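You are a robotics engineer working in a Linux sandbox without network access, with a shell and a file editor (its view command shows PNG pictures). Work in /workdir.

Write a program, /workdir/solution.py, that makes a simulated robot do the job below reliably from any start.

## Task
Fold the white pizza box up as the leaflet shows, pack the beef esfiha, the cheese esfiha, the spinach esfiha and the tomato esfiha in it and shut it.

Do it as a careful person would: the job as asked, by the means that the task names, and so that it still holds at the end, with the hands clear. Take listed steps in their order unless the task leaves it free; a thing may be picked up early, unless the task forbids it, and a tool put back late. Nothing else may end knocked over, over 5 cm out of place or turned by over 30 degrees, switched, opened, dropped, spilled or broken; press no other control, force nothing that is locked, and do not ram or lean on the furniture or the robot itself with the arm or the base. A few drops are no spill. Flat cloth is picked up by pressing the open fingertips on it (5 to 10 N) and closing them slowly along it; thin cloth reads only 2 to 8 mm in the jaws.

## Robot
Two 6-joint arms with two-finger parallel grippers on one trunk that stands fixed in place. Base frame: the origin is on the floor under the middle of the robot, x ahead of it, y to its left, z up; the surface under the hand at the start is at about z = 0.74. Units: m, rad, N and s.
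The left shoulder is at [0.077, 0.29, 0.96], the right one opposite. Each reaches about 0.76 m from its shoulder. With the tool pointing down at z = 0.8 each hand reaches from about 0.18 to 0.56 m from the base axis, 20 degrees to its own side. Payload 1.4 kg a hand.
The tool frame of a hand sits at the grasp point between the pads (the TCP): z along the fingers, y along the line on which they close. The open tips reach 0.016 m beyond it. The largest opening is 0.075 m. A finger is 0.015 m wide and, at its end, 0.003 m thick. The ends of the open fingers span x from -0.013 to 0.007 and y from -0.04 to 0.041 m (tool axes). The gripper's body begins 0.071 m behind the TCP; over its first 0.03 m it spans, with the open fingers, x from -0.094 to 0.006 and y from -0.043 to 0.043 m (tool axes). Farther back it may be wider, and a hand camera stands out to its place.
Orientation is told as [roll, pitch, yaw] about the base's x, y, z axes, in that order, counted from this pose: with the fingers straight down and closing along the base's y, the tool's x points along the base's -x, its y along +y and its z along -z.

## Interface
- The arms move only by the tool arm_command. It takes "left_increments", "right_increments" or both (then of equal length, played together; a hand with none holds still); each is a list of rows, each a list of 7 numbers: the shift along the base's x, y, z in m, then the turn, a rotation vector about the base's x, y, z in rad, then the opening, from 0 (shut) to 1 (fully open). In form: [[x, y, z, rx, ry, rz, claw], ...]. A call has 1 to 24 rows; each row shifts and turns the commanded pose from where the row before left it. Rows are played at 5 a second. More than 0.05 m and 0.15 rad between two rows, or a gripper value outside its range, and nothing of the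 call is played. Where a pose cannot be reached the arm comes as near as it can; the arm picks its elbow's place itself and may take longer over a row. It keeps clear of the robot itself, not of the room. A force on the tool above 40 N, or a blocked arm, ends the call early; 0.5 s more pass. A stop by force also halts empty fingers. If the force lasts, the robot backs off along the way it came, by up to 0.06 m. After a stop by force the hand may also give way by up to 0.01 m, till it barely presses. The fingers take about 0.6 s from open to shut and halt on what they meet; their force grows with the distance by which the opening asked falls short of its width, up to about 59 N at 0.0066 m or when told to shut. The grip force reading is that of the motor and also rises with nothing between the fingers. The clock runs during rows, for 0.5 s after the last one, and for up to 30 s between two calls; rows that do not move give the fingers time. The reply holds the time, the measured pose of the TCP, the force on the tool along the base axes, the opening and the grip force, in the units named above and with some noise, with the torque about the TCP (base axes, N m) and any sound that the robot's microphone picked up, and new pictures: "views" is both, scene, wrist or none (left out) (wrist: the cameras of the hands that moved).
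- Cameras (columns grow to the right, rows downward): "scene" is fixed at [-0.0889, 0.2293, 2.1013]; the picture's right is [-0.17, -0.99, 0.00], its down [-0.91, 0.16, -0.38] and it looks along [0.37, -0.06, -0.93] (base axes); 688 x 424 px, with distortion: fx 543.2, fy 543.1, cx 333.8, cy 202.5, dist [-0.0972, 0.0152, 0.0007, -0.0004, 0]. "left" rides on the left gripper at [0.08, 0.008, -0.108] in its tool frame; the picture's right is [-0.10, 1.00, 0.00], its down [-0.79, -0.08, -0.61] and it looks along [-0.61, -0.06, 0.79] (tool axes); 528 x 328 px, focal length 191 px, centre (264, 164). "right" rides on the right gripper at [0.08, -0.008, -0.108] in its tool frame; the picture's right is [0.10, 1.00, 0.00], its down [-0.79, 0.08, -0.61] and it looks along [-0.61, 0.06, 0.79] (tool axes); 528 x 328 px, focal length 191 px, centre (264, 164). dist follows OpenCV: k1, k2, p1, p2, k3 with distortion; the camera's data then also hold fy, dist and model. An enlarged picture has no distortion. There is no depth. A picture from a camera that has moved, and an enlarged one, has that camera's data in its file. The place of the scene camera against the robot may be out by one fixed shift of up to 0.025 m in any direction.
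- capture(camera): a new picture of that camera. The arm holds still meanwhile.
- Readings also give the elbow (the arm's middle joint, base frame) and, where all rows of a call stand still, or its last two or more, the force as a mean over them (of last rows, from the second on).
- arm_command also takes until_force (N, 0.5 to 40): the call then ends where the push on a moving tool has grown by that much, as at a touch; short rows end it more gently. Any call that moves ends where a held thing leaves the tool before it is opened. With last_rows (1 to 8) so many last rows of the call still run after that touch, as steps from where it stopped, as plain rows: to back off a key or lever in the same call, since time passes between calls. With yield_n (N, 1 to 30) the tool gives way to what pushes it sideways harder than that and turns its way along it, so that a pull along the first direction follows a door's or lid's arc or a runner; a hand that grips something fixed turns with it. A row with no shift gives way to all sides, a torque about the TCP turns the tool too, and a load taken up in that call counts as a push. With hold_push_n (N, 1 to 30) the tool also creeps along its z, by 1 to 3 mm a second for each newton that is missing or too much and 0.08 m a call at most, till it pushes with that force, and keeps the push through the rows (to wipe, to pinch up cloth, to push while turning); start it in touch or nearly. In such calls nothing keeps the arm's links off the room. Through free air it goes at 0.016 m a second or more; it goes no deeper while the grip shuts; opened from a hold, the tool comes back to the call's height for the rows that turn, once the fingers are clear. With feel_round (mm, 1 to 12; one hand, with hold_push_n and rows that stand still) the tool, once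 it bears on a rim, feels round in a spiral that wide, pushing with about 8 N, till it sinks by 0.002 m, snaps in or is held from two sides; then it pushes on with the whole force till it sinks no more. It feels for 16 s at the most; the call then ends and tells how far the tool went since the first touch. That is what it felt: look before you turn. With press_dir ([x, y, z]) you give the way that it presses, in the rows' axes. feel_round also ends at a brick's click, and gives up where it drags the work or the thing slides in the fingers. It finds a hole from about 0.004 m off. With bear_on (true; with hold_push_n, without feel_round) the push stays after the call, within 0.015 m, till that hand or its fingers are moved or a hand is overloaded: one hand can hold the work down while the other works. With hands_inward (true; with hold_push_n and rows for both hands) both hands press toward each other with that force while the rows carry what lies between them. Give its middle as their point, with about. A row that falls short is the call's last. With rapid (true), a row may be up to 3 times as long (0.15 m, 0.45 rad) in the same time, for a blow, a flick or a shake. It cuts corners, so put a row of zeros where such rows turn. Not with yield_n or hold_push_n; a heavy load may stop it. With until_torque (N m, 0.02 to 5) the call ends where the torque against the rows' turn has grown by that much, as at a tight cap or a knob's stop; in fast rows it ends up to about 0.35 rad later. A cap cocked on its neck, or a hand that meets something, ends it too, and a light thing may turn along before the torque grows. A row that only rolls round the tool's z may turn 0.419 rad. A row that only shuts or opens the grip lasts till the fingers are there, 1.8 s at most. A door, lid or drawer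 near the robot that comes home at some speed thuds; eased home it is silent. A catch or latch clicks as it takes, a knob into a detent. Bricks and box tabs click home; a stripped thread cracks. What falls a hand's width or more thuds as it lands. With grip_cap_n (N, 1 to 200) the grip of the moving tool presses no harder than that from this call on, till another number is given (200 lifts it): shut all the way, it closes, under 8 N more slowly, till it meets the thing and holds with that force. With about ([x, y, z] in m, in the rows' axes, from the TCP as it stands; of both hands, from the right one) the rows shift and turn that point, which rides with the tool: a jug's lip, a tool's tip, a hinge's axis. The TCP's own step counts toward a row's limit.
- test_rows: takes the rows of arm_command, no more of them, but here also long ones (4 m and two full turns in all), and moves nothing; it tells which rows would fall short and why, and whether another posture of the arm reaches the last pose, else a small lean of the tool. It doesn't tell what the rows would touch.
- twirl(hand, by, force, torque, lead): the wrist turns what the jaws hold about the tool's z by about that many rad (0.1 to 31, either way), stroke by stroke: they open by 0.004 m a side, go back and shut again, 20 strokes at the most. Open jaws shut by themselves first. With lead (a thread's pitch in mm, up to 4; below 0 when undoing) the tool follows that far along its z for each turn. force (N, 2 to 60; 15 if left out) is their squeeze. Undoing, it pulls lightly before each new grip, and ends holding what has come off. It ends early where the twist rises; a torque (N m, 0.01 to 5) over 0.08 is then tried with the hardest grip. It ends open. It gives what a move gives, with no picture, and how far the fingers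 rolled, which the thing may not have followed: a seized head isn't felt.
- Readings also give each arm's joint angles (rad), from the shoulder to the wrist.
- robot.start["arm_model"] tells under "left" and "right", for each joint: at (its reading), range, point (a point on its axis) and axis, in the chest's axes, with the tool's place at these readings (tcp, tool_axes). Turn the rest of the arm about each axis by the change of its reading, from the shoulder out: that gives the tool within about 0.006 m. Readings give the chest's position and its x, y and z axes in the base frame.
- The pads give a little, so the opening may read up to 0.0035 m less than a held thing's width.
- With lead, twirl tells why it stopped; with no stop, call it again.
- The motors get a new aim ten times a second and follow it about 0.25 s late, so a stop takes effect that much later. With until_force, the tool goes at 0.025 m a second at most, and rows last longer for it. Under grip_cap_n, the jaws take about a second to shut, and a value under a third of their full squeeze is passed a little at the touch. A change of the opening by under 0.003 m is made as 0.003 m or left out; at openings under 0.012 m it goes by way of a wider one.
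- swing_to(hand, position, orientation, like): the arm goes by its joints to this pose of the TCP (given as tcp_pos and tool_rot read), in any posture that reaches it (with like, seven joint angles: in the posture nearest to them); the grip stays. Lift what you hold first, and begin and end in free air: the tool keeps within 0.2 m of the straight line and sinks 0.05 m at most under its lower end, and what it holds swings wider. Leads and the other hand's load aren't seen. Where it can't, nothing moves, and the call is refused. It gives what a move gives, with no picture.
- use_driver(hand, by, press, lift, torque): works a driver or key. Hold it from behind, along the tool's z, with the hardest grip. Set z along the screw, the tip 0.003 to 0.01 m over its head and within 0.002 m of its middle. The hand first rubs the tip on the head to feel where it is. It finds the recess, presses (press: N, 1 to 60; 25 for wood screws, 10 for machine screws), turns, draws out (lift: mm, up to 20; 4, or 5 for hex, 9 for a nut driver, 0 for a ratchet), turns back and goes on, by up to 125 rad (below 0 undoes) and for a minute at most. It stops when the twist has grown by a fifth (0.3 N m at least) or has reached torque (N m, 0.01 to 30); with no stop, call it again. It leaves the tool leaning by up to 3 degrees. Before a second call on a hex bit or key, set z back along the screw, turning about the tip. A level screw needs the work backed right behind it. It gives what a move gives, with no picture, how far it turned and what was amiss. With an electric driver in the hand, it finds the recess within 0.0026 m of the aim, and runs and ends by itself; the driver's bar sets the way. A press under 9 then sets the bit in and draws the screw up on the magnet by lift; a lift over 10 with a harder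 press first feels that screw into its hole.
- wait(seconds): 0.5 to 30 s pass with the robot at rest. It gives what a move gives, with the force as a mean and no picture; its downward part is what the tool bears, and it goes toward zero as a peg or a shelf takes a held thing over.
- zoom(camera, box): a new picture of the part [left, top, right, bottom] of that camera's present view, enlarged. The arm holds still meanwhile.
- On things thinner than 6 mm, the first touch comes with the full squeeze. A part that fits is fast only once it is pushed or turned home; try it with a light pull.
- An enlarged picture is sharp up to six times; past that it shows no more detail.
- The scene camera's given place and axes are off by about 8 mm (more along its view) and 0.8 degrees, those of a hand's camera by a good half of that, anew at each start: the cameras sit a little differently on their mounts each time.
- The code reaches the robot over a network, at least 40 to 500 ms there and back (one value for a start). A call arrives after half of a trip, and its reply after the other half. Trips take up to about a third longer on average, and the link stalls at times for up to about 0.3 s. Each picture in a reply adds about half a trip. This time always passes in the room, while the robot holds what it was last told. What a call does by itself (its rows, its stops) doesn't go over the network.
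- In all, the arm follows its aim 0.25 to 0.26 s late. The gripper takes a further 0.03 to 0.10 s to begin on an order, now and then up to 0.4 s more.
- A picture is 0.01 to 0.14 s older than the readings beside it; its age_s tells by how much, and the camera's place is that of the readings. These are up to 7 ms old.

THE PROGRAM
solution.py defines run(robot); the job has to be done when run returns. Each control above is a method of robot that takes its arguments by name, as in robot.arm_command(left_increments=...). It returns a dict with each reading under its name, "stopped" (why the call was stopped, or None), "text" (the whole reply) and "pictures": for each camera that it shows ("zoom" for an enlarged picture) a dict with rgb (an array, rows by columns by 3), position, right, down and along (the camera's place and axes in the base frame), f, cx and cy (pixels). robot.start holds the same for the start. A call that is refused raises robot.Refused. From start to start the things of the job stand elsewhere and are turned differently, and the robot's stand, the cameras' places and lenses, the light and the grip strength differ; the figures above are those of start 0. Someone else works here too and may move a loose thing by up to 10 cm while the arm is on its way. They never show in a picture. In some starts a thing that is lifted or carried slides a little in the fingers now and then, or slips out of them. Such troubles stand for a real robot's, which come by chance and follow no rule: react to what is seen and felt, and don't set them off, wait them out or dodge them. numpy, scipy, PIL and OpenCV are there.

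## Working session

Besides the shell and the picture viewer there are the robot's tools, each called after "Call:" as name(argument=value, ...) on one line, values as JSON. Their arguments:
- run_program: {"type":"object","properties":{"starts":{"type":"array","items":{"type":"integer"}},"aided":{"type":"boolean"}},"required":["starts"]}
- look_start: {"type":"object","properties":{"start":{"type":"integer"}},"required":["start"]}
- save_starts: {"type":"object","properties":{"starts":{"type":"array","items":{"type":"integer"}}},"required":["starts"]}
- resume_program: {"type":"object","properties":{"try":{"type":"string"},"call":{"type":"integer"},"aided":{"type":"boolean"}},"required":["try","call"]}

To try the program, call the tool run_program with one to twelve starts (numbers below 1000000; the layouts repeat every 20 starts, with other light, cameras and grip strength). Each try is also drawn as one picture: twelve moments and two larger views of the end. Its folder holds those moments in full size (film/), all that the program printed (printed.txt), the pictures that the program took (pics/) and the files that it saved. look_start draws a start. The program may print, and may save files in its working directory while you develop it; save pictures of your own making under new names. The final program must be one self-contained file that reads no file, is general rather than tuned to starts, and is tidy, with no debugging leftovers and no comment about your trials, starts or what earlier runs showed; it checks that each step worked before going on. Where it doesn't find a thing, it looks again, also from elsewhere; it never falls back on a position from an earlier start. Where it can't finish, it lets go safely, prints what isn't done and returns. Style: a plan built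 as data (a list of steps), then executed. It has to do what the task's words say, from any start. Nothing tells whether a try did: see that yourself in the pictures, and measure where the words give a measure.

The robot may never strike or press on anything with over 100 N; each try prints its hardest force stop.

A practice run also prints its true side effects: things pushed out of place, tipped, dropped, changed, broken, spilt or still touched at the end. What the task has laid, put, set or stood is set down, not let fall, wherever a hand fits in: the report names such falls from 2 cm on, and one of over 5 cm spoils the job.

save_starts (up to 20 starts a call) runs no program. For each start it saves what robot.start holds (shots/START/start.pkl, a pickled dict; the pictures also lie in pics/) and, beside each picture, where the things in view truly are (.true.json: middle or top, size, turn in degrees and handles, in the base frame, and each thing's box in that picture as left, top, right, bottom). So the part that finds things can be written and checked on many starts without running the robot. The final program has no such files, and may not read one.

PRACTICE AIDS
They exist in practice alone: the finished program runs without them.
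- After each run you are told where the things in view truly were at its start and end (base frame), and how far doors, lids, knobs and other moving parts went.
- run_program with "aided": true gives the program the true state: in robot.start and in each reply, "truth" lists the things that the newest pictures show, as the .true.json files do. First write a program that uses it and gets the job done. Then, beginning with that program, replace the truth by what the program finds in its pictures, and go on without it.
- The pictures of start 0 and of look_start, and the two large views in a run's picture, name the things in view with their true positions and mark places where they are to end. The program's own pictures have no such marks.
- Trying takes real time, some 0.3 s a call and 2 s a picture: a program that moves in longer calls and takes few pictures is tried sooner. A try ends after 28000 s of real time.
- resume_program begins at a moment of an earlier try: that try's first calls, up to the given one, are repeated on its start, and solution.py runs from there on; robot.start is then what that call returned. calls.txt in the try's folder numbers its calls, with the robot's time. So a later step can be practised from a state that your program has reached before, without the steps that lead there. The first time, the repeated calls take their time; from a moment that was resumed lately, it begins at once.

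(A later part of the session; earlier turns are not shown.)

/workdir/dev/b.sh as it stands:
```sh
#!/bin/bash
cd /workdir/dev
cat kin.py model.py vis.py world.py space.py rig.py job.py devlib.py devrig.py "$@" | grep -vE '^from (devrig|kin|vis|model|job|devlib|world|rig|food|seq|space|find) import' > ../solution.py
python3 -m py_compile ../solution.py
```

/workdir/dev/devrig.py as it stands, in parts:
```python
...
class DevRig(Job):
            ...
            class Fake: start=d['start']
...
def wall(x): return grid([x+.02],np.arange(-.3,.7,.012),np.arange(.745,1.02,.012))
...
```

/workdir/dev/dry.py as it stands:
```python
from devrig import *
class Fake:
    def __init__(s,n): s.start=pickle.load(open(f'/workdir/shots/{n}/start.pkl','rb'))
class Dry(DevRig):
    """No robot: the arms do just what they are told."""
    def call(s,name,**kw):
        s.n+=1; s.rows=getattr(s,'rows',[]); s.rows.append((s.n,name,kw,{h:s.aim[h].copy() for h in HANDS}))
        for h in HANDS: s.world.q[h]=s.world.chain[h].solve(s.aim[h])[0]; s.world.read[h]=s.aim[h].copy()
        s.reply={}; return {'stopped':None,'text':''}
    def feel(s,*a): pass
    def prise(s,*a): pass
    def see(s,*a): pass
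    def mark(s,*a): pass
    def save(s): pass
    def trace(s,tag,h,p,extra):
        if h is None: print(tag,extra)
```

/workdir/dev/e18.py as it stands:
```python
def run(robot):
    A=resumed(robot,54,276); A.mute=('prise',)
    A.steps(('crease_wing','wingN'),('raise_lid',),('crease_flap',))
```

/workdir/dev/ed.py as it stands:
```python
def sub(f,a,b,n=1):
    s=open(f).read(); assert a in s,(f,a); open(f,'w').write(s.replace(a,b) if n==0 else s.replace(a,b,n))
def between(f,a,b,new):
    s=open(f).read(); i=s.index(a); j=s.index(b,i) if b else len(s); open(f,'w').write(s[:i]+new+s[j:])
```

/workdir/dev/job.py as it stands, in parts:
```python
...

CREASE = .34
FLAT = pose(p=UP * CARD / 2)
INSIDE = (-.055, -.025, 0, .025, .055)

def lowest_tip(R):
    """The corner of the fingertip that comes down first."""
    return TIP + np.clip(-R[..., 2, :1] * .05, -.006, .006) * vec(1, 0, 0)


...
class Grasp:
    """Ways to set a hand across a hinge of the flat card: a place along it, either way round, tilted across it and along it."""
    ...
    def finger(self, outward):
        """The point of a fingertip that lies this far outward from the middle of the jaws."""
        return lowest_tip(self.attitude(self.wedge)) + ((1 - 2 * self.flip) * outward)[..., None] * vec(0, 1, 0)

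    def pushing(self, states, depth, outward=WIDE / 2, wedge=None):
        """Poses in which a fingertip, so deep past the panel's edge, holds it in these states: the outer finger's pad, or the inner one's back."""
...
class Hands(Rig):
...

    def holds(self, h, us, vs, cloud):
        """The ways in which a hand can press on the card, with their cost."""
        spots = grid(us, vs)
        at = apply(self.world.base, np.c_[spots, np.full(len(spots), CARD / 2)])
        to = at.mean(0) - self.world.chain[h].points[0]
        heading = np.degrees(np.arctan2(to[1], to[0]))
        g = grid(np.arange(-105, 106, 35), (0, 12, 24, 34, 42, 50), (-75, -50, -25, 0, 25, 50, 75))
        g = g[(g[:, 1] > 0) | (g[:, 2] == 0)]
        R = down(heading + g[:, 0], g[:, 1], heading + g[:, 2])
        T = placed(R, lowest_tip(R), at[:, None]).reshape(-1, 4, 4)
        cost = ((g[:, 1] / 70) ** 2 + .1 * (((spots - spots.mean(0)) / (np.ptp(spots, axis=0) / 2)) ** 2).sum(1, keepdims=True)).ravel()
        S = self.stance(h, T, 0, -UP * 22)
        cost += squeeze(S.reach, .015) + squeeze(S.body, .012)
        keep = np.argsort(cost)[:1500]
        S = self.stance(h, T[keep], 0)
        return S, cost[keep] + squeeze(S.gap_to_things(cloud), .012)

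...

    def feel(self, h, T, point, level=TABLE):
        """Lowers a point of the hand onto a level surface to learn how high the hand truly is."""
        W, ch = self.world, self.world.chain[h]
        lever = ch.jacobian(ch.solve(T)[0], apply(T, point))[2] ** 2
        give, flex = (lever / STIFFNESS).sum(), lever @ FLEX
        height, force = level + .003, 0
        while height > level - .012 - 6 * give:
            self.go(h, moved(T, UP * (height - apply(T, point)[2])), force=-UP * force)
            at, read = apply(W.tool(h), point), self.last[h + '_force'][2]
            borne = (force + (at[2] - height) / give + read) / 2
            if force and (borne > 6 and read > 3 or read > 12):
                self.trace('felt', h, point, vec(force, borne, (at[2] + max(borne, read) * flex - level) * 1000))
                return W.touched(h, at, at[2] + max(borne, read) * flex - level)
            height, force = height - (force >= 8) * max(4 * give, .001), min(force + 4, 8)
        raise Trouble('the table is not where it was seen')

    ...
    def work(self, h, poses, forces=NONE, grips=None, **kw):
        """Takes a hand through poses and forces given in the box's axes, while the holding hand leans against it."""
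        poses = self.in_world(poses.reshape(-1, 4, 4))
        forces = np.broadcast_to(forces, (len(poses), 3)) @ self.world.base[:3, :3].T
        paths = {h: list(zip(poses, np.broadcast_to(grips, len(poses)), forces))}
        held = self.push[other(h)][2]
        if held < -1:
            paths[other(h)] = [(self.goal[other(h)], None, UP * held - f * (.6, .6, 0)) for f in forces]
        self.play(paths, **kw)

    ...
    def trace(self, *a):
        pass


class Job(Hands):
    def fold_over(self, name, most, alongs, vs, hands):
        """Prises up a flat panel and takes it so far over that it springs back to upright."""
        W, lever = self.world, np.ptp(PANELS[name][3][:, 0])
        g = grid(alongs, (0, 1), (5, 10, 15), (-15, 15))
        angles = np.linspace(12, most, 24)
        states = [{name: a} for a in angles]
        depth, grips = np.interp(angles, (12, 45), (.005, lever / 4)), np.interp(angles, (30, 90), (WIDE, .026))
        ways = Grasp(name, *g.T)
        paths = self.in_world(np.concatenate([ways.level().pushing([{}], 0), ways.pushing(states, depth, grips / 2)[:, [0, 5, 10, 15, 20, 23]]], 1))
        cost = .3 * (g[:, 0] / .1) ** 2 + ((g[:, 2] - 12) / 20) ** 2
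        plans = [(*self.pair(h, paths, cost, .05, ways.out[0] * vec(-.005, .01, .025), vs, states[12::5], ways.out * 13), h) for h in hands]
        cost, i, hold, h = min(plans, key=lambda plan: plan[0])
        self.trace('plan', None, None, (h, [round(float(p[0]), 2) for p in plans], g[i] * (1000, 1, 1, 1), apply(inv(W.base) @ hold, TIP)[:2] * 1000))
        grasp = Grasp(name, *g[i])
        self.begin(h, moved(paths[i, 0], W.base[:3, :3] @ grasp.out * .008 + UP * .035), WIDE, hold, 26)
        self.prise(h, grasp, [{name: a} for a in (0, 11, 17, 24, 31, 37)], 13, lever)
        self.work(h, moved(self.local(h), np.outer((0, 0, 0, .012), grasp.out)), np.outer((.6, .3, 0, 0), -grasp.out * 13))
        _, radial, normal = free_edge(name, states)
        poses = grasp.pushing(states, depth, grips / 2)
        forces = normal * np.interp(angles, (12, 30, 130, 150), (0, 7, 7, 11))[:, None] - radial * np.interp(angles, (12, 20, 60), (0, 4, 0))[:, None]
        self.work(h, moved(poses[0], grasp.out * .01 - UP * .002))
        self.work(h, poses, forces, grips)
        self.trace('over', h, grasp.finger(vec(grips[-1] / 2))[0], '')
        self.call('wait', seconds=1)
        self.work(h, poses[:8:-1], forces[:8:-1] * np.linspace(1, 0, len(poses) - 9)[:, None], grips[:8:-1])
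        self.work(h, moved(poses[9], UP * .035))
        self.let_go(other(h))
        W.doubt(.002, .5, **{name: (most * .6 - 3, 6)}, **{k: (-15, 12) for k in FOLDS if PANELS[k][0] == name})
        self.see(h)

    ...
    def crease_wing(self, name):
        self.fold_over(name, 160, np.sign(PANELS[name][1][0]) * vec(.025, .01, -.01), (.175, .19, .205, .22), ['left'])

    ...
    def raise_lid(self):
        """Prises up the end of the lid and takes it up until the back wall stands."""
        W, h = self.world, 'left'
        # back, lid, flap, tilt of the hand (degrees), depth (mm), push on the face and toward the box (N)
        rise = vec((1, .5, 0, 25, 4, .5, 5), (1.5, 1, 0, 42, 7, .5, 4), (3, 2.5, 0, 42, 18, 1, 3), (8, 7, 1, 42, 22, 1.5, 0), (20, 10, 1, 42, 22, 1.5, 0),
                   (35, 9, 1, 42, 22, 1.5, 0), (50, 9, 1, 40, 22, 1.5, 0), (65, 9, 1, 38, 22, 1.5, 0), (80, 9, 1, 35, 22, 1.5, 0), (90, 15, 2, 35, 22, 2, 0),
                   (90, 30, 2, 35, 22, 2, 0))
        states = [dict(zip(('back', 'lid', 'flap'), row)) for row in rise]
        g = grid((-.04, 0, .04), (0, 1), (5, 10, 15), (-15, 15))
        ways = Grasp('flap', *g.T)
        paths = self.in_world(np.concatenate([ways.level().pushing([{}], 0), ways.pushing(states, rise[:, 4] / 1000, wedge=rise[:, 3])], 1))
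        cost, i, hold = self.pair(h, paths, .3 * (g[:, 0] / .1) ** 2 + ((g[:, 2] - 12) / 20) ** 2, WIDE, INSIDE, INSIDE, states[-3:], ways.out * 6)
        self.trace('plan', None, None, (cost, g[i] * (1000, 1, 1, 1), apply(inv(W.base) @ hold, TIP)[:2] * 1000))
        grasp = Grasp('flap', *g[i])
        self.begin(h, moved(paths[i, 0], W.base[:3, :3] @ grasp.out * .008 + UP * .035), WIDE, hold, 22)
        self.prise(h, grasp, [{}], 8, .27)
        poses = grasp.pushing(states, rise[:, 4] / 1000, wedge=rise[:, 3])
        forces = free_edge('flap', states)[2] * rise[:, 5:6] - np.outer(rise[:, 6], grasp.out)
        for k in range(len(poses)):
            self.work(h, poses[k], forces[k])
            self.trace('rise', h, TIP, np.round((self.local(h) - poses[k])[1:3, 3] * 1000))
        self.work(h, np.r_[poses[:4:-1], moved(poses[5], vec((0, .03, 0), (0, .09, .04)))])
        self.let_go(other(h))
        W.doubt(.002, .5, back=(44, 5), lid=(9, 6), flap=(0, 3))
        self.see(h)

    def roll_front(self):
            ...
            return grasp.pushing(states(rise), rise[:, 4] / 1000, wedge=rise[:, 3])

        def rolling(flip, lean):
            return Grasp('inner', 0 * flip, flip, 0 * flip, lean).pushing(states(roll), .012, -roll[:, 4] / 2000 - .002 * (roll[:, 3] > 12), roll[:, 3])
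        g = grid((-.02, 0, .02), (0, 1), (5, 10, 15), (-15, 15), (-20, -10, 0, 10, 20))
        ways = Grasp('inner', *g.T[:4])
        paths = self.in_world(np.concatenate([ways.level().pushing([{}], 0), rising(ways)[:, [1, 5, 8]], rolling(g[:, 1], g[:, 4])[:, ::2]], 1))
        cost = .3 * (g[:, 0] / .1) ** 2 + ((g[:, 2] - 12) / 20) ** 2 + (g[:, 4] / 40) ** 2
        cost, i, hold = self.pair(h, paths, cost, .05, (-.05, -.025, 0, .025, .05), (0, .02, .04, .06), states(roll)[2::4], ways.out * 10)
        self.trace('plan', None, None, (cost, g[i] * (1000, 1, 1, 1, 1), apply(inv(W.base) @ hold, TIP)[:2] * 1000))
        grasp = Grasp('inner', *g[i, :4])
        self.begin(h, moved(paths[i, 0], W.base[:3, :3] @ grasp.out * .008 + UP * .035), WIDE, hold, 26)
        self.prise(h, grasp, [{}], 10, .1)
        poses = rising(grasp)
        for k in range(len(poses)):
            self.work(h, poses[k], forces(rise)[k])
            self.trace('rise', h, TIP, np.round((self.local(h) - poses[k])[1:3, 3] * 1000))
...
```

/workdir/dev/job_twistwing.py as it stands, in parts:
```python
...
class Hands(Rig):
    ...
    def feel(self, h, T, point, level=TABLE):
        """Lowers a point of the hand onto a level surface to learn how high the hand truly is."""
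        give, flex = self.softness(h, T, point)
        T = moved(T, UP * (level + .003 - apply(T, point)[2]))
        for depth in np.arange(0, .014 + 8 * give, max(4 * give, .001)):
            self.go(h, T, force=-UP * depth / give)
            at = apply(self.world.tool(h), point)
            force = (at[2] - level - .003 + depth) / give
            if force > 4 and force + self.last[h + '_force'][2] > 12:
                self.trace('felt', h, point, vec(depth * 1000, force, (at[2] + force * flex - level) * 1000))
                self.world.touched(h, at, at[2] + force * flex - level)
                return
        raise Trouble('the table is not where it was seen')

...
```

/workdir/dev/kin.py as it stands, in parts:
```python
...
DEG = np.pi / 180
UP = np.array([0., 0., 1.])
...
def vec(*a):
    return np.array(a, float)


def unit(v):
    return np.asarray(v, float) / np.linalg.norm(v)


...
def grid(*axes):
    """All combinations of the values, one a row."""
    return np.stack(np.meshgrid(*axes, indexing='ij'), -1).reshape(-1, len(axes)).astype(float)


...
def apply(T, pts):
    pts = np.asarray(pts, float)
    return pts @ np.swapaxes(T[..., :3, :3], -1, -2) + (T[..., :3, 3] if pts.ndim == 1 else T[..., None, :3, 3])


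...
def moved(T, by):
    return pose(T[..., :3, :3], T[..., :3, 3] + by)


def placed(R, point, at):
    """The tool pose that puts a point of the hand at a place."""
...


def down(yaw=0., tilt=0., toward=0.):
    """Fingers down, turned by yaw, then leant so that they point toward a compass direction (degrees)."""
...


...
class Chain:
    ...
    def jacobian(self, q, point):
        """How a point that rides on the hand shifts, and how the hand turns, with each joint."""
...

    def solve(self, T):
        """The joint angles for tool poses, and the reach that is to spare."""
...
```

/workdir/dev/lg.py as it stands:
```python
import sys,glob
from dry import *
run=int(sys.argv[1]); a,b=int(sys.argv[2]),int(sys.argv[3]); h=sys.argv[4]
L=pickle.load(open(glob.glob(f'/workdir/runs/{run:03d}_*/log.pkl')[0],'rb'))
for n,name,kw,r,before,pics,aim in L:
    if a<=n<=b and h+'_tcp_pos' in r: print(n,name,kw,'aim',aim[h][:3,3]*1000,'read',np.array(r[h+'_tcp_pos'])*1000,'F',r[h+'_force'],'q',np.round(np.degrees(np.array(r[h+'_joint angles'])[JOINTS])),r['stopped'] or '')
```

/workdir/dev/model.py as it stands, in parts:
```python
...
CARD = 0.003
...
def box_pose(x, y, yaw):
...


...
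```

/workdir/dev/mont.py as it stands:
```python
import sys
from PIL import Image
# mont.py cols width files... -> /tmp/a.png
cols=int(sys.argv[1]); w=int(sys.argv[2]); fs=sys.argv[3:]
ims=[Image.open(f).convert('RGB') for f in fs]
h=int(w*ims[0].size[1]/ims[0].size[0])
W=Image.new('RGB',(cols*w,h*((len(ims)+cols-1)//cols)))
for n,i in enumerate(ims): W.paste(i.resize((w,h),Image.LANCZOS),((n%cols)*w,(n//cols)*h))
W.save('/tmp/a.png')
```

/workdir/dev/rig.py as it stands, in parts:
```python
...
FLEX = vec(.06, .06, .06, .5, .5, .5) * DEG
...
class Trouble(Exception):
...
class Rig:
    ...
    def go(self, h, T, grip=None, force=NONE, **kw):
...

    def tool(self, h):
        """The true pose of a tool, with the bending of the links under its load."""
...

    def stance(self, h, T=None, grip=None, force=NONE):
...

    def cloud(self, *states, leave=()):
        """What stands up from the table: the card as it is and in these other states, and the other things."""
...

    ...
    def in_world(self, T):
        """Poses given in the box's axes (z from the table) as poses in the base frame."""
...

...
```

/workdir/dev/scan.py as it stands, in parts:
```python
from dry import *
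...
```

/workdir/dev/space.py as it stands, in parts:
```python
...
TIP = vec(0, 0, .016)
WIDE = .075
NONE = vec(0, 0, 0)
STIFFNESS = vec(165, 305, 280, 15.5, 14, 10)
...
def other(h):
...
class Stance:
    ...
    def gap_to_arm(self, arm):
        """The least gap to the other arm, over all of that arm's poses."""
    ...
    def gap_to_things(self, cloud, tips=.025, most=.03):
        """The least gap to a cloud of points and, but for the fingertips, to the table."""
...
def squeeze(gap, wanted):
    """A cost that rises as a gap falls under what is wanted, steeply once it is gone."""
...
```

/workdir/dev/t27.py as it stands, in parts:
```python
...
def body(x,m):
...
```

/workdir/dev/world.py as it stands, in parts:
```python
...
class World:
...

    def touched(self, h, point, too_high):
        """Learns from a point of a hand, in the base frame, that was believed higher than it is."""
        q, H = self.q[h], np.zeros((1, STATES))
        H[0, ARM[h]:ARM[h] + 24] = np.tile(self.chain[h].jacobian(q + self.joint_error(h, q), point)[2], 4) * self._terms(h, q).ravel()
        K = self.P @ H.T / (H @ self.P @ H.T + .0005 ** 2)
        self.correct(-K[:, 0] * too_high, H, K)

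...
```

Call:
resume_program(try="054_start17", call=276, aided=true)

```text
start 17: the program crashed; ended at 496 s after 14 calls; force stops 0; side effects: esfiha box lid is still touched; picture: runs/058_start17/film.png
truly, at the start (base frame, m): white pizza box middle [0.381, 0.153, 0.741], turned 14.0 degrees; beef esfiha middle [0.253, -0.211, 0.752], turned -97.0 degrees; white pizza box inside top [0.381, 0.155, 0.743], turned 14.0 degrees; cheese esfiha middle [0.327, -0.163, 0.752], turned -27.0 degrees; spinach esfiha middle [0.388, -0.227, 0.752], turned 43.0 degrees; tomato esfiha middle [0.462, -0.179, 0.752], turned 113.0 degrees; esfiha tray middle [0.358, -0.195, 0.744], turned -97.0 degrees; white pizza box left side middle [0.269, 0.125, 0.741], turned to 0.0 degrees (shut 90.0, open 0.0); white pizza box left front ear middle [0.299, 0.006, 0.741], turned to -0.0 degrees (shut 90.0, open 0.0); white pizza box front wall middle [0.41, 0.036, 0.741], turned to -0.0 degrees (shut 90.0, open 0.0); white pizza box wall top middle [0.417, 0.009, 0.741], turned to -0.0 degrees (shut 90.0, open 0.0); white pizza box inner wall middle [0.424, -0.017, 0.741], turned to 0.0 degrees (shut 90.0, open 0.0); white pizza box left back ear middle [0.24, 0.242, 0.741], turned to 0.0 degrees (shut 90.0, open 0.0); white pizza box back wall middle [0.352, 0.27, 0.741], turned to -0.0 degrees (shut 90.0, open 0.0); white pizza box right side middle [0.494, 0.181, 0.741], turned to 0.0 degrees (shut 90.0, open 0.0); white pizza box right front ear middle [0.523, 0.062, 0.741], turned to -0.0 degrees (shut 90.0, open 0.0)
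truly, at the end (base frame, m): white pizza box middle [0.356, 0.104, 0.742], turned 0.0 degrees; beef esfiha middle [0.253, -0.211, 0.752], turned -97.0 degrees; white pizza box inside top [0.356, 0.105, 0.743], turned 0.0 degrees; cheese esfiha middle [0.327, -0.163, 0.752], turned -27.0 degrees; spinach esfiha middle [0.388, -0.227, 0.752], turned 43.0 degrees; tomato esfiha middle [0.462, -0.179, 0.752], turned 113.0 degrees; white pizza box left lid wing middle [0.252, 0.344, 0.742], turned to 0.2 degrees (shut 90.0, open 0.0); white pizza box lid middle [0.357, 0.34, 0.741], turned to 0.1 degrees (shut 90.0, open 0.0); white pizza box back wall middle [0.357, 0.224, 0.741], turned to -0.1 degrees (shut 90.0, open 0.0); white pizza box right lid wing middle [0.443, 0.343, 0.76], turned to 93.6 degrees (shut 90.0, open 0.0); white pizza box left back ear middle [0.291, 0.2, 0.766], turned to 84.2 degrees (shut 90.0, open 0.0); white pizza box right back ear middle [0.422, 0.204, 0.765], turned to 73.0 degrees (shut 90.0, open 0.0); white pizza box lid flap middle [0.358, 0.451, 0.741], turned to 0.1 degrees (shut 90.0, open 0.0); white pizza box left side middle [0.264, 0.104, 0.766], turned to 88.7 degrees (shut 90.0, open 0.0); white pizza box right side middle [0.447, 0.103, 0.766], turned to 90.0 degrees (shut 90.0, open 0.0); white pizza box inner wall middle [0.355, 0.014, 0.767], turned to 98.7 degrees (shut 90.0, open 0.0)
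truly, parts that move: white pizza box left side turns from 90 (shut) to 0 (open) degrees: 0 at the start, 0 to 88.8 on the way, 88.7 at the end; white pizza box left front ear turns from 90 (shut) to 0 (open) degrees: -0 at the start, -0 to -0 on the way, -0 at the end; white pizza box front wall turns from 90 (shut) to 0 (open) degrees: -0 at the start, -0 to -0 on the way, -0 at the end; white pizza box wall top turns from 90 (shut) to 0 (open) degrees: -0 at the start, -0 to -0 on the way, -0 at the end; white pizza box inner wall turns from 90 (shut) to 0 (open) degrees: 0 at the start, 0 to 98.7 on the way, 98.7 at the end; white pizza box left back ear turns from 90 (shut) to 0 (open) degrees: 0 at the start, 0 to 84.2 on the way, 84.2 at the end; white pizza box back wall turns from 90 (shut) to 0 (open) degrees: -0 at the start, -0.1 to -0 on the way, -0.1 at the end; white pizza box right side turns from 90 (shut) to 0 (open) degrees: 0 at the start, 0 to 90 on the way, 90 at the end
## crease_wing wingN
plan ('left', [1.48], array([10.,  0., 15., 15.]), array([  0.2, 190.8]))
281 felt r [  3.9 189.5   6.3] F [2. 4. 8.] [8.  7.  3.2]  [0. 0.]
284 see l 0.87 [-2.4  0.5  0.  -0. ] 
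HEARD 288 left : row 1 (row 1: the arm would meet the robot's body; short by 0.004 m and 0.017 rad)
289 felt l [-138.9  245.8    1.8] F [-2.  1. 13.] [8.  9.5 2. ]  [0. 0.]
HEARD 290 left : row 8 (row 8: the arm would meet the other arm; short by 0.011 m and 0.035 rad)
Traceback (most recent call last):
  File "solution.py", line 1321, in run
    A.steps(('crease_wing','wingN'),('raise_lid',),('crease_flap',))
    ~~~~~~~^^^^^^^^^^^^^^^^^^^^^^^^^^^^^^^^^^^^^^^^^^^^^^^^^^^^^^^^^
  File "solution.py", line 1288, in steps
    print('##',name,*[a for a in args if isinstance(a,str)]); getattr(self,name)(*args); self.mark(name)
                                                              ~~~~~~~~~~~~~~~~~~^^^^^^^
  File "solution.py", line 1044, in crease_wing
    self.fold_over(name, 160, np.sign(PANELS[name][1][0]) * vec(.025, .01, -.01), (.175, .19, .205, .22), ['left'])
    ~~~~~~~~~~~~~~^^^^^^^^^^^^^^^^^^^^^^^^^^^^^^^^^^^^^^^^^^^^^^^^^^^^^^^^^^^^^^^^^^^^^^^^^^^^^^^^^^^^^^^^^^^^^^^^^
  File "solution.py", line 1025, in fold_over
    self.prise(h, grasp, [{name: a} for a in (0, 11, 17, 24, 31, 37)], 13, lever)
    ~~~~~~~~~~^^^^^^^^^^^^^^^^^^^^^^^^^^^^^^^^^^^^^^^^^^^^^^^^^^^^^^^^^^^^^^^^^^^
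  File "solution.py", line 990, in prise
    self.work(h, moved(outside, np.outer((0, 3, 7, 7, 7, 7, 7, 7), -grasp.out / 1000)), np.outer((0, 0, 0, .2, .4, .6, .8, 1), -grasp.out * push) - UP)
    ~~~~~~~~~^^^^^^^^^^^^^^^^^^^^^^^^^^^^^^^^^^^^^^^^^^^^^^^^^^^^^^^^^^^^^^^^^^^^^^^^^^^^^^^^^^^^^^^^^^^^^^^^^^^^^^^^^^^^^^^^^^^^^^^^^^^^^^^^^^^^^^^^^^
  File "solution.py", line 973, in work
    self.play(paths, **kw)
    ~~~~~~~~~^^^^^^^^^^^^^
  File "solution.py", line 753, in play
    raise Trouble(why)
<run_path>.Trouble: a pose is out of reach
```

```bash
cd /workdir/dev; python3 - <<'E'
from ed import *
between('job.py','    def holds(','    def feel(','''    def holds(self, h, us, vs, cloud, force):
        """The ways in which a hand can press on the card, with their cost."""
        spots = grid(us, vs)
        at = apply(self.world.base, np.c_[spots, np.full(len(spots), CARD / 2)])
        to = at.mean(0) - self.world.chain[h].points[0]
        heading = np.degrees(np.arctan2(to[1], to[0]))
        g = grid(np.arange(-105, 106, 35), (0, 12, 24, 34, 42, 50), (-75, -50, -25, 0, 25, 50, 75))
        g = g[(g[:, 1] > 0) | (g[:, 2] == 0)]
        R = down(heading + g[:, 0], g[:, 1], heading + g[:, 2])
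        T = placed(R, lowest_tip(R), at[:, None]).reshape(-1, 4, 4)
        cost = ((g[:, 1] / 70) ** 2 + .1 * (((spots - spots.mean(0)) / (np.ptp(spots, axis=0) / 2)) ** 2).sum(1, keepdims=True)).ravel()
        S = self.stance(h, T, 0, force)
        cost += squeeze(S.reach, .015) + squeeze(S.body, .012)
        keep = np.argsort(cost)[:1200]
        S = self.stance(h, T[keep], 0, force)
        return S, cost[keep] + squeeze(S.gap_to_things(cloud), .012)

    def pair(self, h, paths, cost, grip, us, vs, states, push=NONE):
        """Picks one of a working hand's paths, and a pose for the other hand to hold the card down meanwhile, in line with the push."""
        push = self.world.base[:3, :3] @ push
        forces = np.outer(np.arange(paths.shape[1]) < 2, push)
        S = self.stance(h, paths, grip, forces)
        cost = cost + squeeze(S.reach.min(1), .012) + squeeze(np.minimum(S.body.min(1), self.stance(h, paths[:, 0], grip, -UP * 8).body + .006), .01)
        cost += squeeze(S.gap_to_things(cKDTree(self.things), tips=1).min(1), .015)
        holds, hold_cost = self.holds(other(h), us, vs, self.cloud(*states), -UP * 24 - push * BRACE)
        best = np.inf, 0, 0
        for i in np.argsort(cost)[:40]:
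            if cost[i] + hold_cost.min() < best[0]:
                total = cost[i] + hold_cost + squeeze(holds.gap_to_arm(self.stance(h, paths[i], grip, forces)), .02)
                total += np.cross(apply(holds.T, TIP) - apply(paths[i, 0], TIP), push)[:, 2] ** 2
                best = min(best, (total.min(), i, total.argmin()))
        return best[0], best[1], holds.T[best[2]]

''')
sub('job.py','CREASE = .34\n','CREASE = .34\nBRACE = vec(.55, .55, 0)\n')
sub('job.py','f * (.6, .6, 0)','f * BRACE')
sub('job.py','states[12::5], ways.out * 13)','states[12::5], -ways.out * 13)')
sub('job.py','ways.out * 6)','-ways.out * 6)')
sub('job.py','ways.out * 10)','-ways.out * 10)')
sub('job.py','at[2] + max(borne, read) * flex - level)\n','at[2] + max(borne, read) * flex - level, .0005 + 2.5 * flex)\n')
sub('world.py','def touched(self, h, point, too_high):','def touched(self, h, point, too_high, spread):')
sub('world.py','+ .0005 ** 2)','+ spread ** 2)')
sub('job.py','vec(.025, .01, -.01), (.175, .19, .205, .22)','vec(.04, .025, .01, -.01), (.16, .175, .19, .205, .22)')
E
cat > t36.py <<'E'
from scan import *
A=Dry(Fake(17),resume='/workdir/runs/054_start17/state_276.pkl'); A.things=wall(.545); W=A.world
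for x,a in ((.355,0),(.37,0),(.37,-5),(.39,-5)):
    W.base=box_pose(x,.104,a*DEG); A.__class__=Scan
    try: A.crease_wing('wingN')
    except Got as g: print(x,a,g.args)
E
python3 t36.py
```

```text
0.355 0 (('left', [0.85], array([-25.,   0.,  15.,  15.]), array([ 10.8, 189. ])),)
0.37 0 (('left', [0.73], array([-25.,   0.,  15.,  15.]), array([ 10.7, 188.9])),)
0.37 -5 (('left', [0.86], array([-40.,   0.,  15.,  15.]), array([ -4.2, 174.2])),)
0.39 -5 (('left', [1.0], array([-40.,   0.,  15.,  15.]), array([ -4.2, 159.1])),)
```

```bash
cd /workdir/dev; python3 - <<'E'
from ed import *
sub('job.py','vec(.04, .025, .01, -.01), (.16, .175, .19, .205, .22)','vec(.025, .01, -.01, -.03), (.175, .19, .205, .22, .24)')
E
python3 t36.py; ./b.sh e18.py
```

```text
0.355 0 (('left', [0.9], array([-25.,   0.,  15.,  15.]), array([ 10.8, 189. ])),)
0.37 0 (('left', [0.78], array([-25.,   0.,  15.,  15.]), array([ 10.8, 188.9])),)
0.37 -5 (('left', [0.87], array([-25.,   0.,  15.,  15.]), array([ -4.2, 189.3])),)
0.39 -5 (('left', [1.05], array([-25.,   0.,  15.,  15.]), array([ -4.2, 174.1])),)
```

Call:
resume_program(try="054_start17", call=276, aided=true)

```text
start 17: the program crashed; ended at 500 s after 15 calls; force stops 1, the hardest at 48 N; side effects: esfiha box lid is still touched; picture: runs/059_start17/film.png
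truly, at the start (base frame, m): white pizza box middle [0.381, 0.153, 0.741], turned 14.0 degrees; beef esfiha middle [0.253, -0.211, 0.752], turned -97.0 degrees; white pizza box inside top [0.381, 0.155, 0.743], turned 14.0 degrees; cheese esfiha middle [0.327, -0.163, 0.752], turned -27.0 degrees; spinach esfiha middle [0.388, -0.227, 0.752], turned 43.0 degrees; tomato esfiha middle [0.462, -0.179, 0.752], turned 113.0 degrees; esfiha tray middle [0.358, -0.195, 0.744], turned -97.0 degrees; white pizza box left side middle [0.269, 0.125, 0.741], turned to 0.0 degrees (shut 90.0, open 0.0); white pizza box left front ear middle [0.299, 0.006, 0.741], turned to -0.0 degrees (shut 90.0, open 0.0); white pizza box front wall middle [0.41, 0.036, 0.741], turned to -0.0 degrees (shut 90.0, open 0.0); white pizza box wall top middle [0.417, 0.009, 0.741], turned to -0.0 degrees (shut 90.0, open 0.0); white pizza box inner wall middle [0.424, -0.017, 0.741], turned to 0.0 degrees (shut 90.0, open 0.0); white pizza box left back ear middle [0.24, 0.242, 0.741], turned to 0.0 degrees (shut 90.0, open 0.0); white pizza box back wall middle [0.352, 0.27, 0.741], turned to -0.0 degrees (shut 90.0, open 0.0); white pizza box right side middle [0.494, 0.181, 0.741], turned to 0.0 degrees (shut 90.0, open 0.0); white pizza box right front ear middle [0.523, 0.062, 0.741], turned to -0.0 degrees (shut 90.0, open 0.0)
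truly, at the end (base frame, m): white pizza box middle [0.358, 0.11, 0.742], turned 0.0 degrees; beef esfiha middle [0.253, -0.211, 0.752], turned -97.0 degrees; cheese esfiha middle [0.327, -0.163, 0.752], turned -27.0 degrees; spinach esfiha middle [0.388, -0.227, 0.752], turned 43.0 degrees; tomato esfiha middle [0.462, -0.179, 0.752], turned 113.0 degrees; white pizza box left lid wing middle [0.254, 0.35, 0.742], turned to 0.3 degrees (shut 90.0, open 0.0); white pizza box lid middle [0.359, 0.346, 0.741], turned to 0.0 degrees (shut 90.0, open 0.0); white pizza box back wall middle [0.359, 0.231, 0.742], turned to -0.0 degrees (shut 90.0, open 0.0); white pizza box right lid wing middle [0.445, 0.349, 0.76], turned to 93.5 degrees (shut 90.0, open 0.0); white pizza box right back ear middle [0.424, 0.211, 0.765], turned to 73.0 degrees (shut 90.0, open 0.0); white pizza box left back ear middle [0.293, 0.207, 0.766], turned to 84.2 degrees (shut 90.0, open 0.0); white pizza box lid flap middle [0.36, 0.457, 0.742], turned to 0.1 degrees (shut 90.0, open 0.0); white pizza box right side middle [0.449, 0.109, 0.766], turned to 90.0 degrees (shut 90.0, open 0.0); white pizza box left side middle [0.266, 0.111, 0.766], turned to 88.7 degrees (shut 90.0, open 0.0); white pizza box inner wall middle [0.357, 0.02, 0.767], turned to 98.7 degrees (shut 90.0, open 0.0); white pizza box wall top middle [0.357, 0.017, 0.79], turned to 80.4 degrees (shut 90.0, open 0.0)
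truly, parts that move: white pizza box left side turns from 90 (shut) to 0 (open) degrees: 0 at the start, 0 to 88.8 on the way, 88.7 at the end; white pizza box left front ear turns from 90 (shut) to 0 (open) degrees: -0 at the start, -0 to -0 on the way, -0 at the end; white pizza box front wall turns from 90 (shut) to 0 (open) degrees: -0 at the start, -0 to -0 on the way, -0 at the end; white pizza box wall top turns from 90 (shut) to 0 (open) degrees: -0 at the start, -0 to 80.4 on the way, 80.4 at the end; white pizza box inner wall turns from 90 (shut) to 0 (open) degrees: 0 at the start, 0 to 98.7 on the way, 98.7 at the end; white pizza box left back ear turns from 90 (shut) to 0 (open) degrees: 0 at the start, 0 to 84.2 on the way, 84.2 at the end; white pizza box back wall turns from 90 (shut) to 0 (open) degrees: -0 at the start, -0.1 to -0 on the way, -0 at the end; white pizza box right side turns from 90 (shut) to 0 (open) degrees: 0 at the start, 0 to 90 on the way, 90 at the end
## crease_wing wingN
plan ('left', [0.89], array([-25.,   0.,  15.,  15.]), array([ 10.8, 189.1]))
282 felt r [ -0.3 185.    0.3] F [-3. -8. 12.] [ 8.  10.4  0.8]  [2.6 7.5]
285 see l 0.80 [-3.  -4.1 -0.  -0.3] 
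HEARD 289 left : row 1 (row 1: the arm would meet the robot's body; short by 0.005 m and 0.017 rad)
290 felt l [-135.2  211.1    1.8] F [-1.  1. 13.] [8.  9.5 1.9]  [0. 0.]
STOP 291 stopped in row 8 (left hand): the force on the tool passed its limit at 48 N (the readings
Traceback (most recent call last):
  File "solution.py", line 1324, in run
    A.steps(('crease_wing','wingN'),('raise_lid',),('crease_flap',))
    ~~~~~~~^^^^^^^^^^^^^^^^^^^^^^^^^^^^^^^^^^^^^^^^^^^^^^^^^^^^^^^^^
  File "solution.py", line 1291, in steps
    print('##',name,*[a for a in args if isinstance(a,str)]); getattr(self,name)(*args); self.mark(name)
                                                              ~~~~~~~~~~~~~~~~~~^^^^^^^
  File "solution.py", line 1047, in crease_wing
    self.fold_over(name, 160, np.sign(PANELS[name][1][0]) * vec(.025, .01, -.01, -.03), (.175, .19, .205, .22, .24), ['left'])
    ~~~~~~~~~~~~~~^^^^^^^^^^^^^^^^^^^^^^^^^^^^^^^^^^^^^^^^^^^^^^^^^^^^^^^^^^^^^^^^^^^^^^^^^^^^^^^^^^^^^^^^^^^^^^^^^^^^^^^^^^^^
  File "solution.py", line 1028, in fold_over
    self.prise(h, grasp, [{name: a} for a in (0, 11, 17, 24, 31, 37)], 13, lever)
    ~~~~~~~~~~^^^^^^^^^^^^^^^^^^^^^^^^^^^^^^^^^^^^^^^^^^^^^^^^^^^^^^^^^^^^^^^^^^^
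  File "solution.py", line 993, in prise
    self.work(h, moved(outside, np.outer((0, 3, 7, 7, 7, 7, 7, 7), -grasp.out / 1000)), np.outer((0, 0, 0, .2, .4, .6, .8, 1), -grasp.out * push) - UP)
    ~~~~~~~~~^^^^^^^^^^^^^^^^^^^^^^^^^^^^^^^^^^^^^^^^^^^^^^^^^^^^^^^^^^^^^^^^^^^^^^^^^^^^^^^^^^^^^^^^^^^^^^^^^^^^^^^^^^^^^^^^^^^^^^^^^^^^^^^^^^^^^^^^^^
  File "solution.py", line 976, in work
    self.play(paths, **kw)
    ~~~~~~~~~^^^^^^^^^^^^^
  File "solution.py", line 753, in play
    raise Trouble(why)
<run_path>.Trouble: stopped in row 8 (left hand): the force on the tool passed its limit at 48 N (the readings are from after the stop); the commanded pose is now the measured one
```

```bash
cd /workdir/dev; python3 lg.py 59 284 292 left | cut -c1-150; python3 lg.py 59 277 284 right | cut -c1-150; python3 mont.py 2 700 ../runs/059_start17/fit_285.jpg $(ls ../runs/059_start17/film/* | tail -n 1)
```

```text
284 wait {'seconds': 0.5} aim [257.3 316.9 801.3] read [258.3 319.5 798.5] F [0.2, -0.9, 0.7] q [-23.  -9. 162.  11.  83.  67.] 
286 arm_command {} aim [257.9 335.7 773.9] read [258.2 335.7 773.3] F [-0.1, -0.6, 2.2] q [-26.  -1. 165.  -0.  85.  72.] 
287 arm_command {} aim [257.7 335.7 769.7] read [258.3 334.7 768.7] F [0.0, 0.9, 3.2] q [-26.   1. 165.  -3.  85.  72.] 
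288 arm_command {} aim [252.6 336.  767.4] read [257.3 335.9 768.3] F [2.1, 0.6, -0.4] q [-26.   1. 165.  -2.  86.  72.] 
289 arm_command {} aim [247.3 336.3 765.3] read [257.2 336.  768.4] F [2.9, 0.3, 1.9] q [-26.   1. 165.  -2.  86.  72.] 
290 arm_command {} aim [247.3 336.3 764.1] read [257.1 335.7 767.9] F [-1.4, 0.6, 12.9] q [-26.   1. 165.  -2.  86.  72.] 
291 arm_command {} aim [316.3 349.  789.9] read [254.4 333.  766.3] F [-2.7, 2.1, 7.2] q [-25.   3. 163.   2.  86.  72.] stopped in row 8 (left hand):
277 arm_command {} aim [352.5 308.3 801. ] read [352.1 307.4 804.4] F [-4.9, -9.1, 2.3] q [60. 69. 55.  7. 86. 68.] 
278 arm_command {} aim [352.5 308.3 801. ] read [352.  307.7 804.8] F [-1.2, -3.2, 1.9] q [60. 69. 55.  7. 86. 68.] 
279 arm_command {} aim [352.6 308.5 789.1] read [352.  306.5 790.9] F [-3.5, -7.0, 1.8] q [60. 70. 55.  6. 86. 68.] 
280 arm_command {} aim [349.5 299.  774.1] read [349.1 301.1 782.1] F [3.9, 5.2, 1.9] q [60. 70. 56.  7. 86. 68.] 
281 arm_command {} aim [346.1 289.  759.7] read [348.1 300.9 778.9] F [3.0, 2.3, 5.9] q [60. 71. 55.  8. 86. 68.] 
282 arm_command {} aim [346.1 289.  745.3] read [349.3 307.2 777. ] F [-2.9, -8.3, 12.2] q [60. 72. 55.  5. 85. 68.] 
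283 arm_command {} aim [327.5 238.  699.2] read [347.1 300.3 767.5] F [0.2, -1.2, 24.0] q [60. 72. 55.  7. 86. 68.] 
284 wait {'seconds': 0.5} aim [327.5 238.  699.2] read [347.1 300.2 767.6] F [1.2, 1.3, 23.1] q [60. 72. 55.  7. 86. 68.] 
```

View /tmp/a.png

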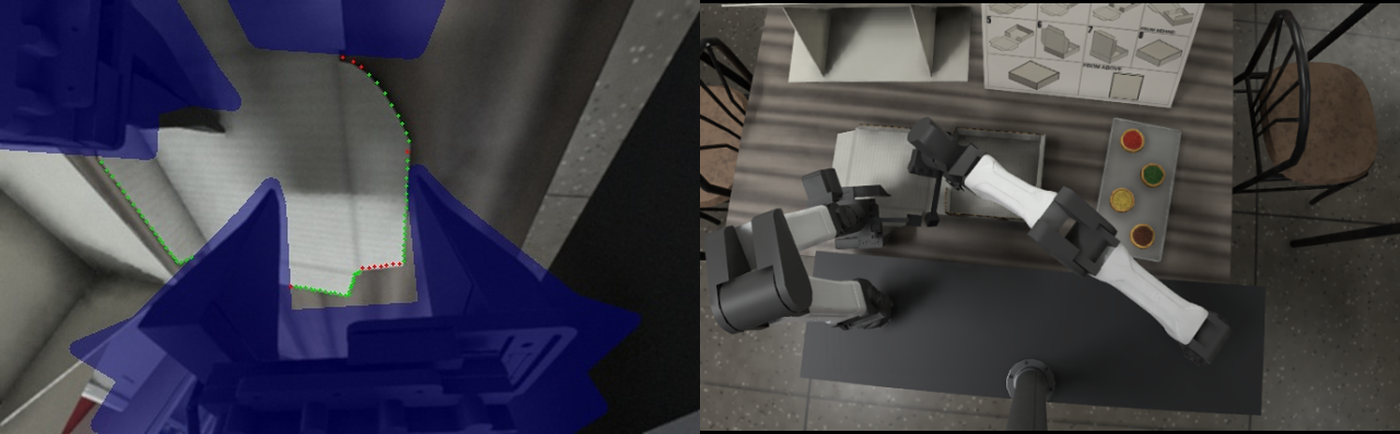

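```bash
cd /workdir/dev; cat > t39.py <<'E'
from scan import *
A=Dry(Fake(17),resume='/workdir/runs/054_start17/state_276.pkl'); W=A.world
np.set_printoptions(precision=2)
for name,h,x,y,a in (('wingN','left',.355,.104,0),('wingN','left',.39,.104,0),('wingF','left',.355,.104,0),('sideN','left',.381,.153,14),('sideN','right',.381,.153,14),('sideF','left',.381,.153,14),('inner','right',.39,.153,10),('flap','left',.355,.104,0)):
    W.base=box_pose(x,y,a*DEG); out=''
    for w in (0,5,10,15):
        G=Grasp(name,0,0,w,0); T=A.in_world(G.pushing([{}],0))[0]; ch=W.chain[h]; q=ch.solve(T)[0]
        J=ch.jacobian(q,apply(T,G.finger(vec(WIDE/2))[0]))[:3]; B=np.c_[-W.base[:3,:3]@G.out,UP]; C=B.T@(J*(1/STIFFNESS+FLEX))@J.T@B*1000
        out+=' | w%d xx%.1f xz%.2f zz%.2f'%(w,C[0,0],C[0,1],C[1,1])
    print(name,h,out)
E
python3 t39.py; grep -h "^plan" ../runs/036_start17/printed.txt ../runs/049_start17/printed.txt
```

```text
wingN left  | w0 xx5.8 xz-0.46 zz0.37 | w5 xx5.8 xz-0.03 zz0.29 | w10 xx5.7 xz0.38 zz0.28 | w15 xx5.4 xz0.77 zz0.32
wingN left  | w0 xx5.9 xz-0.40 zz0.44 | w5 xx5.9 xz0.04 zz0.35 | w10 xx5.8 xz0.46 zz0.34 | w15 xx5.7 xz0.87 zz0.39
wingF left  | w0 xx6.1 xz-1.53 zz1.20 | w5 xx6.1 xz-1.07 zz1.09 | w10 xx6.1 xz-0.60 zz1.05 | w15 xx5.9 xz-0.13 zz1.09
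sideN left  | w0 xx4.9 xz-0.16 zz0.59 | w5 xx4.9 xz0.18 zz0.56 | w10 xx4.8 xz0.50 zz0.57 | w15 xx4.6 xz0.80 zz0.64
sideN right  | w0 xx4.9 xz-0.27 zz1.24 | w5 xx4.8 xz0.05 zz1.17 | w10 xx4.8 xz0.37 zz1.14 | w15 xx4.6 xz0.66 zz1.17
sideF left  | w0 xx5.2 xz-1.24 zz1.37 | w5 xx5.4 xz-0.86 zz1.29 | w10 xx5.4 xz-0.45 zz1.27 | w15 xx5.4 xz-0.02 zz1.32
inner right  | w0 xx4.9 xz-0.07 zz1.28 | w5 xx5.0 xz0.21 zz1.24 | w10 xx4.9 xz0.50 zz1.25 | w15 xx4.9 xz0.77 zz1.31
flap left  | w0 xx3.9 xz-0.73 zz0.81 | w5 xx4.1 xz-0.48 zz0.75 | w10 xx4.3 xz-0.20 zz0.73 | w15 xx4.4 xz0.11 zz0.77
plan ('right', [1.28, 0.94], array([-50.,   0.,  10., -15.]), array([24.7, -3. ]))
```

```bash
cd /workdir/dev; python3 - <<'E'
from ed import *
between('job.py','        height, force = level + .003, 0','        raise Trouble(\'the table is not','''        T = moved(T, UP * (level + .003 - apply(T, point)[2]))
        for depth in np.arange(0, .014 + 14 * give, max(4 * give, .001)):
            self.go(h, T, force=-UP * depth / give)
            at, read = apply(W.tool(h), point), self.last[h + '_force'][2]
            borne = ((at[2] - level - .003 + depth) / give + read) / 2
            if depth and (borne > 6 and read < 2 * borne - 4 or read > 12):
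                too_high = at[2] + max(borne, read) * flex - level
                self.trace('felt', h, point, vec(depth / give, borne, too_high * 1000))
                return W.touched(h, at, too_high, .0005 + 2.5 * flex)
''')
sub('job.py','''        holds, hold_cost = self.holds(''','''        if push.any():
            J = self.world.chain[h].jacobian(S.q[:, 0], apply(paths[:, 0], TIP) - unit(push) * WIDE / 2)[:, :3]
            lift = (J * J[:, 2:] * (1 / STIFFNESS + FLEX)).sum(-1)
            cost += np.maximum(lift @ unit(push) / lift[:, 2], 0) ** 2
        holds, hold_cost = self.holds(''')
sub('job.py','''        self.work(h, moved(outside, np.outer((0, 3, 7, 7, 7, 7, 7, 7), -grasp.out / 1000)),''','''        self.work(h, moved(outside, UP * .0007 - np.outer((0, 3, 7, 7, 7, 7, 7, 7), grasp.out / 1000)),''')
E
python3 t36.py; ./b.sh e18.py
```

```text
0.355 0 (('left', [1.26], array([-10.,   0.,   5.,  15.]), array([ 10.8, 189. ])),)
0.37 0 (('left', [1.22], array([-10.,   0.,   5.,  15.]), array([ 10.8, 188.9])),)
0.37 -5 (('left', [1.2], array([30.,  0.,  5., 15.]), array([ -0.9, 220.5])),)
0.39 -5 (('left', [1.34], array([30.,  0.,  5., 15.]), array([ -0.9, 220.7])),)
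```

Call:
resume_program(try="054_start17", call=276, aided=true)

```text
start 17: the program crashed; ended at 567 s after 67 calls; force stops 0; side effects: none; picture: runs/060_start17/film.png
truly, at the start (base frame, m): white pizza box middle [0.381, 0.153, 0.741], turned 14.0 degrees; beef esfiha middle [0.253, -0.211, 0.752], turned -97.0 degrees; white pizza box inside top [0.381, 0.155, 0.743], turned 14.0 degrees; cheese esfiha middle [0.327, -0.163, 0.752], turned -27.0 degrees; spinach esfiha middle [0.388, -0.227, 0.752], turned 43.0 degrees; tomato esfiha middle [0.462, -0.179, 0.752], turned 113.0 degrees; esfiha tray middle [0.358, -0.195, 0.744], turned -97.0 degrees; white pizza box left side middle [0.269, 0.125, 0.741], turned to 0.0 degrees (shut 90.0, open 0.0); white pizza box left front ear middle [0.299, 0.006, 0.741], turned to -0.0 degrees (shut 90.0, open 0.0); white pizza box front wall middle [0.41, 0.036, 0.741], turned to -0.0 degrees (shut 90.0, open 0.0); white pizza box wall top middle [0.417, 0.009, 0.741], turned to -0.0 degrees (shut 90.0, open 0.0); white pizza box inner wall middle [0.424, -0.017, 0.741], turned to 0.0 degrees (shut 90.0, open 0.0); white pizza box left back ear middle [0.24, 0.242, 0.741], turned to 0.0 degrees (shut 90.0, open 0.0); white pizza box back wall middle [0.352, 0.27, 0.741], turned to -0.0 degrees (shut 90.0, open 0.0); white pizza box right side middle [0.494, 0.181, 0.741], turned to 0.0 degrees (shut 90.0, open 0.0); white pizza box right front ear middle [0.523, 0.062, 0.741], turned to -0.0 degrees (shut 90.0, open 0.0)
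truly, at the end (base frame, m): white pizza box middle [0.355, 0.107, 0.742], turned -1.0 degrees; white pizza box inside top [0.355, 0.109, 0.743], turned -1.0 degrees; cheese esfiha middle [0.327, -0.163, 0.752], turned -27.0 degrees; spinach esfiha middle [0.388, -0.227, 0.752], turned 43.0 degrees; tomato esfiha middle [0.462, -0.179, 0.752], turned 113.0 degrees; white pizza box inner wall middle [0.354, 0.018, 0.767], turned to 98.7 degrees (shut 90.0, open 0.0); white pizza box wall top middle [0.354, 0.014, 0.79], turned to 80.4 degrees (shut 90.0, open 0.0); white pizza box front wall middle [0.353, 0.011, 0.766], turned to 89.5 degrees (shut 90.0, open 0.0); white pizza box right side middle [0.447, 0.106, 0.766], turned to 88.7 degrees (shut 90.0, open 0.0); white pizza box left side middle [0.263, 0.109, 0.766], turned to 88.7 degrees (shut 90.0, open 0.0); white pizza box right back ear middle [0.423, 0.207, 0.766], turned to 73.7 degrees (shut 90.0, open 0.0); white pizza box left back ear middle [0.292, 0.205, 0.766], turned to 84.1 degrees (shut 90.0, open 0.0); white pizza box back wall middle [0.357, 0.228, 0.742], turned to -0.0 degrees (shut 90.0, open 0.0); white pizza box lid flap middle [0.362, 0.447, 0.797], turned to 1.2 degrees (shut 90.0, open 0.0); white pizza box left lid wing middle [0.272, 0.34, 0.785], turned to 89.2 degrees (shut 90.0, open 0.0); white pizza box lid middle [0.36, 0.34, 0.766], turned to 15.7 degrees (shut 90.0, open 0.0)
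truly, parts that move: white pizza box left side turns from 90 (shut) to 0 (open) degrees: 0 at the start, 0 to 88.8 on the way, 88.7 at the end; white pizza box left front ear turns from 90 (shut) to 0 (open) degrees: -0 at the start, -0 to -0 on the way, -0 at the end; white pizza box front wall turns from 90 (shut) to 0 (open) degrees: -0 at the start, -0 to 89.5 on the way, 89.5 at the end; white pizza box wall top turns from 90 (shut) to 0 (open) degrees: -0 at the start, -0 to 80.4 on the way, 80.4 at the end; white pizza box inner wall turns from 90 (shut) to 0 (open) degrees: 0 at the start, 0 to 98.7 on the way, 98.7 at the end; white pizza box left back ear turns from 90 (shut) to 0 (open) degrees: 0 at the start, 0 to 84.2 on the way, 84.1 at the end; white pizza box back wall turns from 90 (shut) to 0 (open) degrees: -0 at the start, -0.1 to 13.6 on the way, -0 at the end; white pizza box right side turns from 90 (shut) to 0 (open) degrees: 0 at the start, 0 to 90 on the way, 88.7 at the end
rise l [-41.3 331.7  18.2] F [-3.  3.  2.] [-0. -2.]  [-0.   0.1]
330 rise l [-35.2 332.7  31. ] F [-2. -1.  2.] [-2. -1.] lid=2 back=1 [-0.   0.1]
331 rise l [-34.1 324.3  34.7] F [ 1.  5. -2.] [-2. -2.] lid=3 back=2 [-0.   0.1]
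332 rise l [-33.8 315.4  72.7] F [-0.  4. -1.] [-2. -2.] lid=8 back=7 [-0.   0.1]
333 rise l [-33.3 290.9 136.9] F [ 2.  4. -2.] [-2. -1.] flap=2 sideF=89 lid=17 back=13 [-0.   0.1]
334 rise l [-34.2 253.5 191.4] F [ 2.  3. -0.] [-1. -1.] lid=34 [-0.   0.1]
335 rise l [-33.  202.9 232.4] F [ 4.  3. -1.] [-1. -2.] lid=51 [-0.   0.1]
336 rise l [-33.2 144.3 262.3] F [ 0. -0. -1.] [-0.  1.] back=0 lid=16 [-0.   0.1]
337 rise l [-35.3  78.8 273.8] F [2. 1. 2.] [-1.  2.]  [-0.   0.1]
338 rise l [-33.6  12.2 268.9] F [-1.  0. -1.] [-3.  3.]  [-0.   0.1]
339 rise l [-33.3 -37.3 248.2] F [1. 0. 2.] [-5.  2.]  [-0.   0.1]
343 see l 0.22 [ 0.  -0.1  0.   0. ] back=0(+44) flap=1(-1)
== raise_lid @call 343
## crease_flap
plan ('left', [294.4, 2369.14], array([  1.,  45.,   0., 125.]), array([0. , 0.1]))
Traceback (most recent call last):
  File "solution.py", line 1328, in run
    A.steps(('crease_wing','wingN'),('raise_lid',),('crease_flap',))
    ~~~~~~~^^^^^^^^^^^^^^^^^^^^^^^^^^^^^^^^^^^^^^^^^^^^^^^^^^^^^^^^^
  File "solution.py", line 1295, in steps
    print('##',name,*[a for a in args if isinstance(a,str)]); getattr(self,name)(*args); self.mark(name)
                                                              ~~~~~~~~~~~~~~~~~~^^^^^^^
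  File "solution.py", line 1120, in crease_flap
    self.twist('flap', (0, .343), -90, (-45, -30, -15, 0, 15, 30, 45), (0,), (125, 115), INSIDE, INSIDE, {'back': 15})
    ~~~~~~~~~~^^^^^^^^^^^^^^^^^^^^^^^^^^^^^^^^^^^^^^^^^^^^^^^^^^^^^^^^^^^^^^^^^^^^^^^^^^^^^^^^^^^^^^^^^^^^^^^^^^^^^^^^
  File "solution.py", line 1102, in twist
    self.begin(h, self.in_world(over @ pose(p=-UP * .05)), grip, hold, 18)
    ~~~~~~~~~~^^^^^^^^^^^^^^^^^^^^^^^^^^^^^^^^^^^^^^^^^^^^^^^^^^^^^^^^^^^^
  File "solution.py", line 956, in begin
    self.travel(**{other(h): (moved(hold, UP * .015), 0), h: (T, grip)})
    ~~~~~~~~~~~^^^^^^^^^^^^^^^^^^^^^^^^^^^^^^^^^^^^^^^^^^^^^^^^^^^^^^^^^
  File "solution.py", line 822, in travel
    raise Trouble('no clear way for the hands')
<run_path>.Trouble: no clear way for the hands
```

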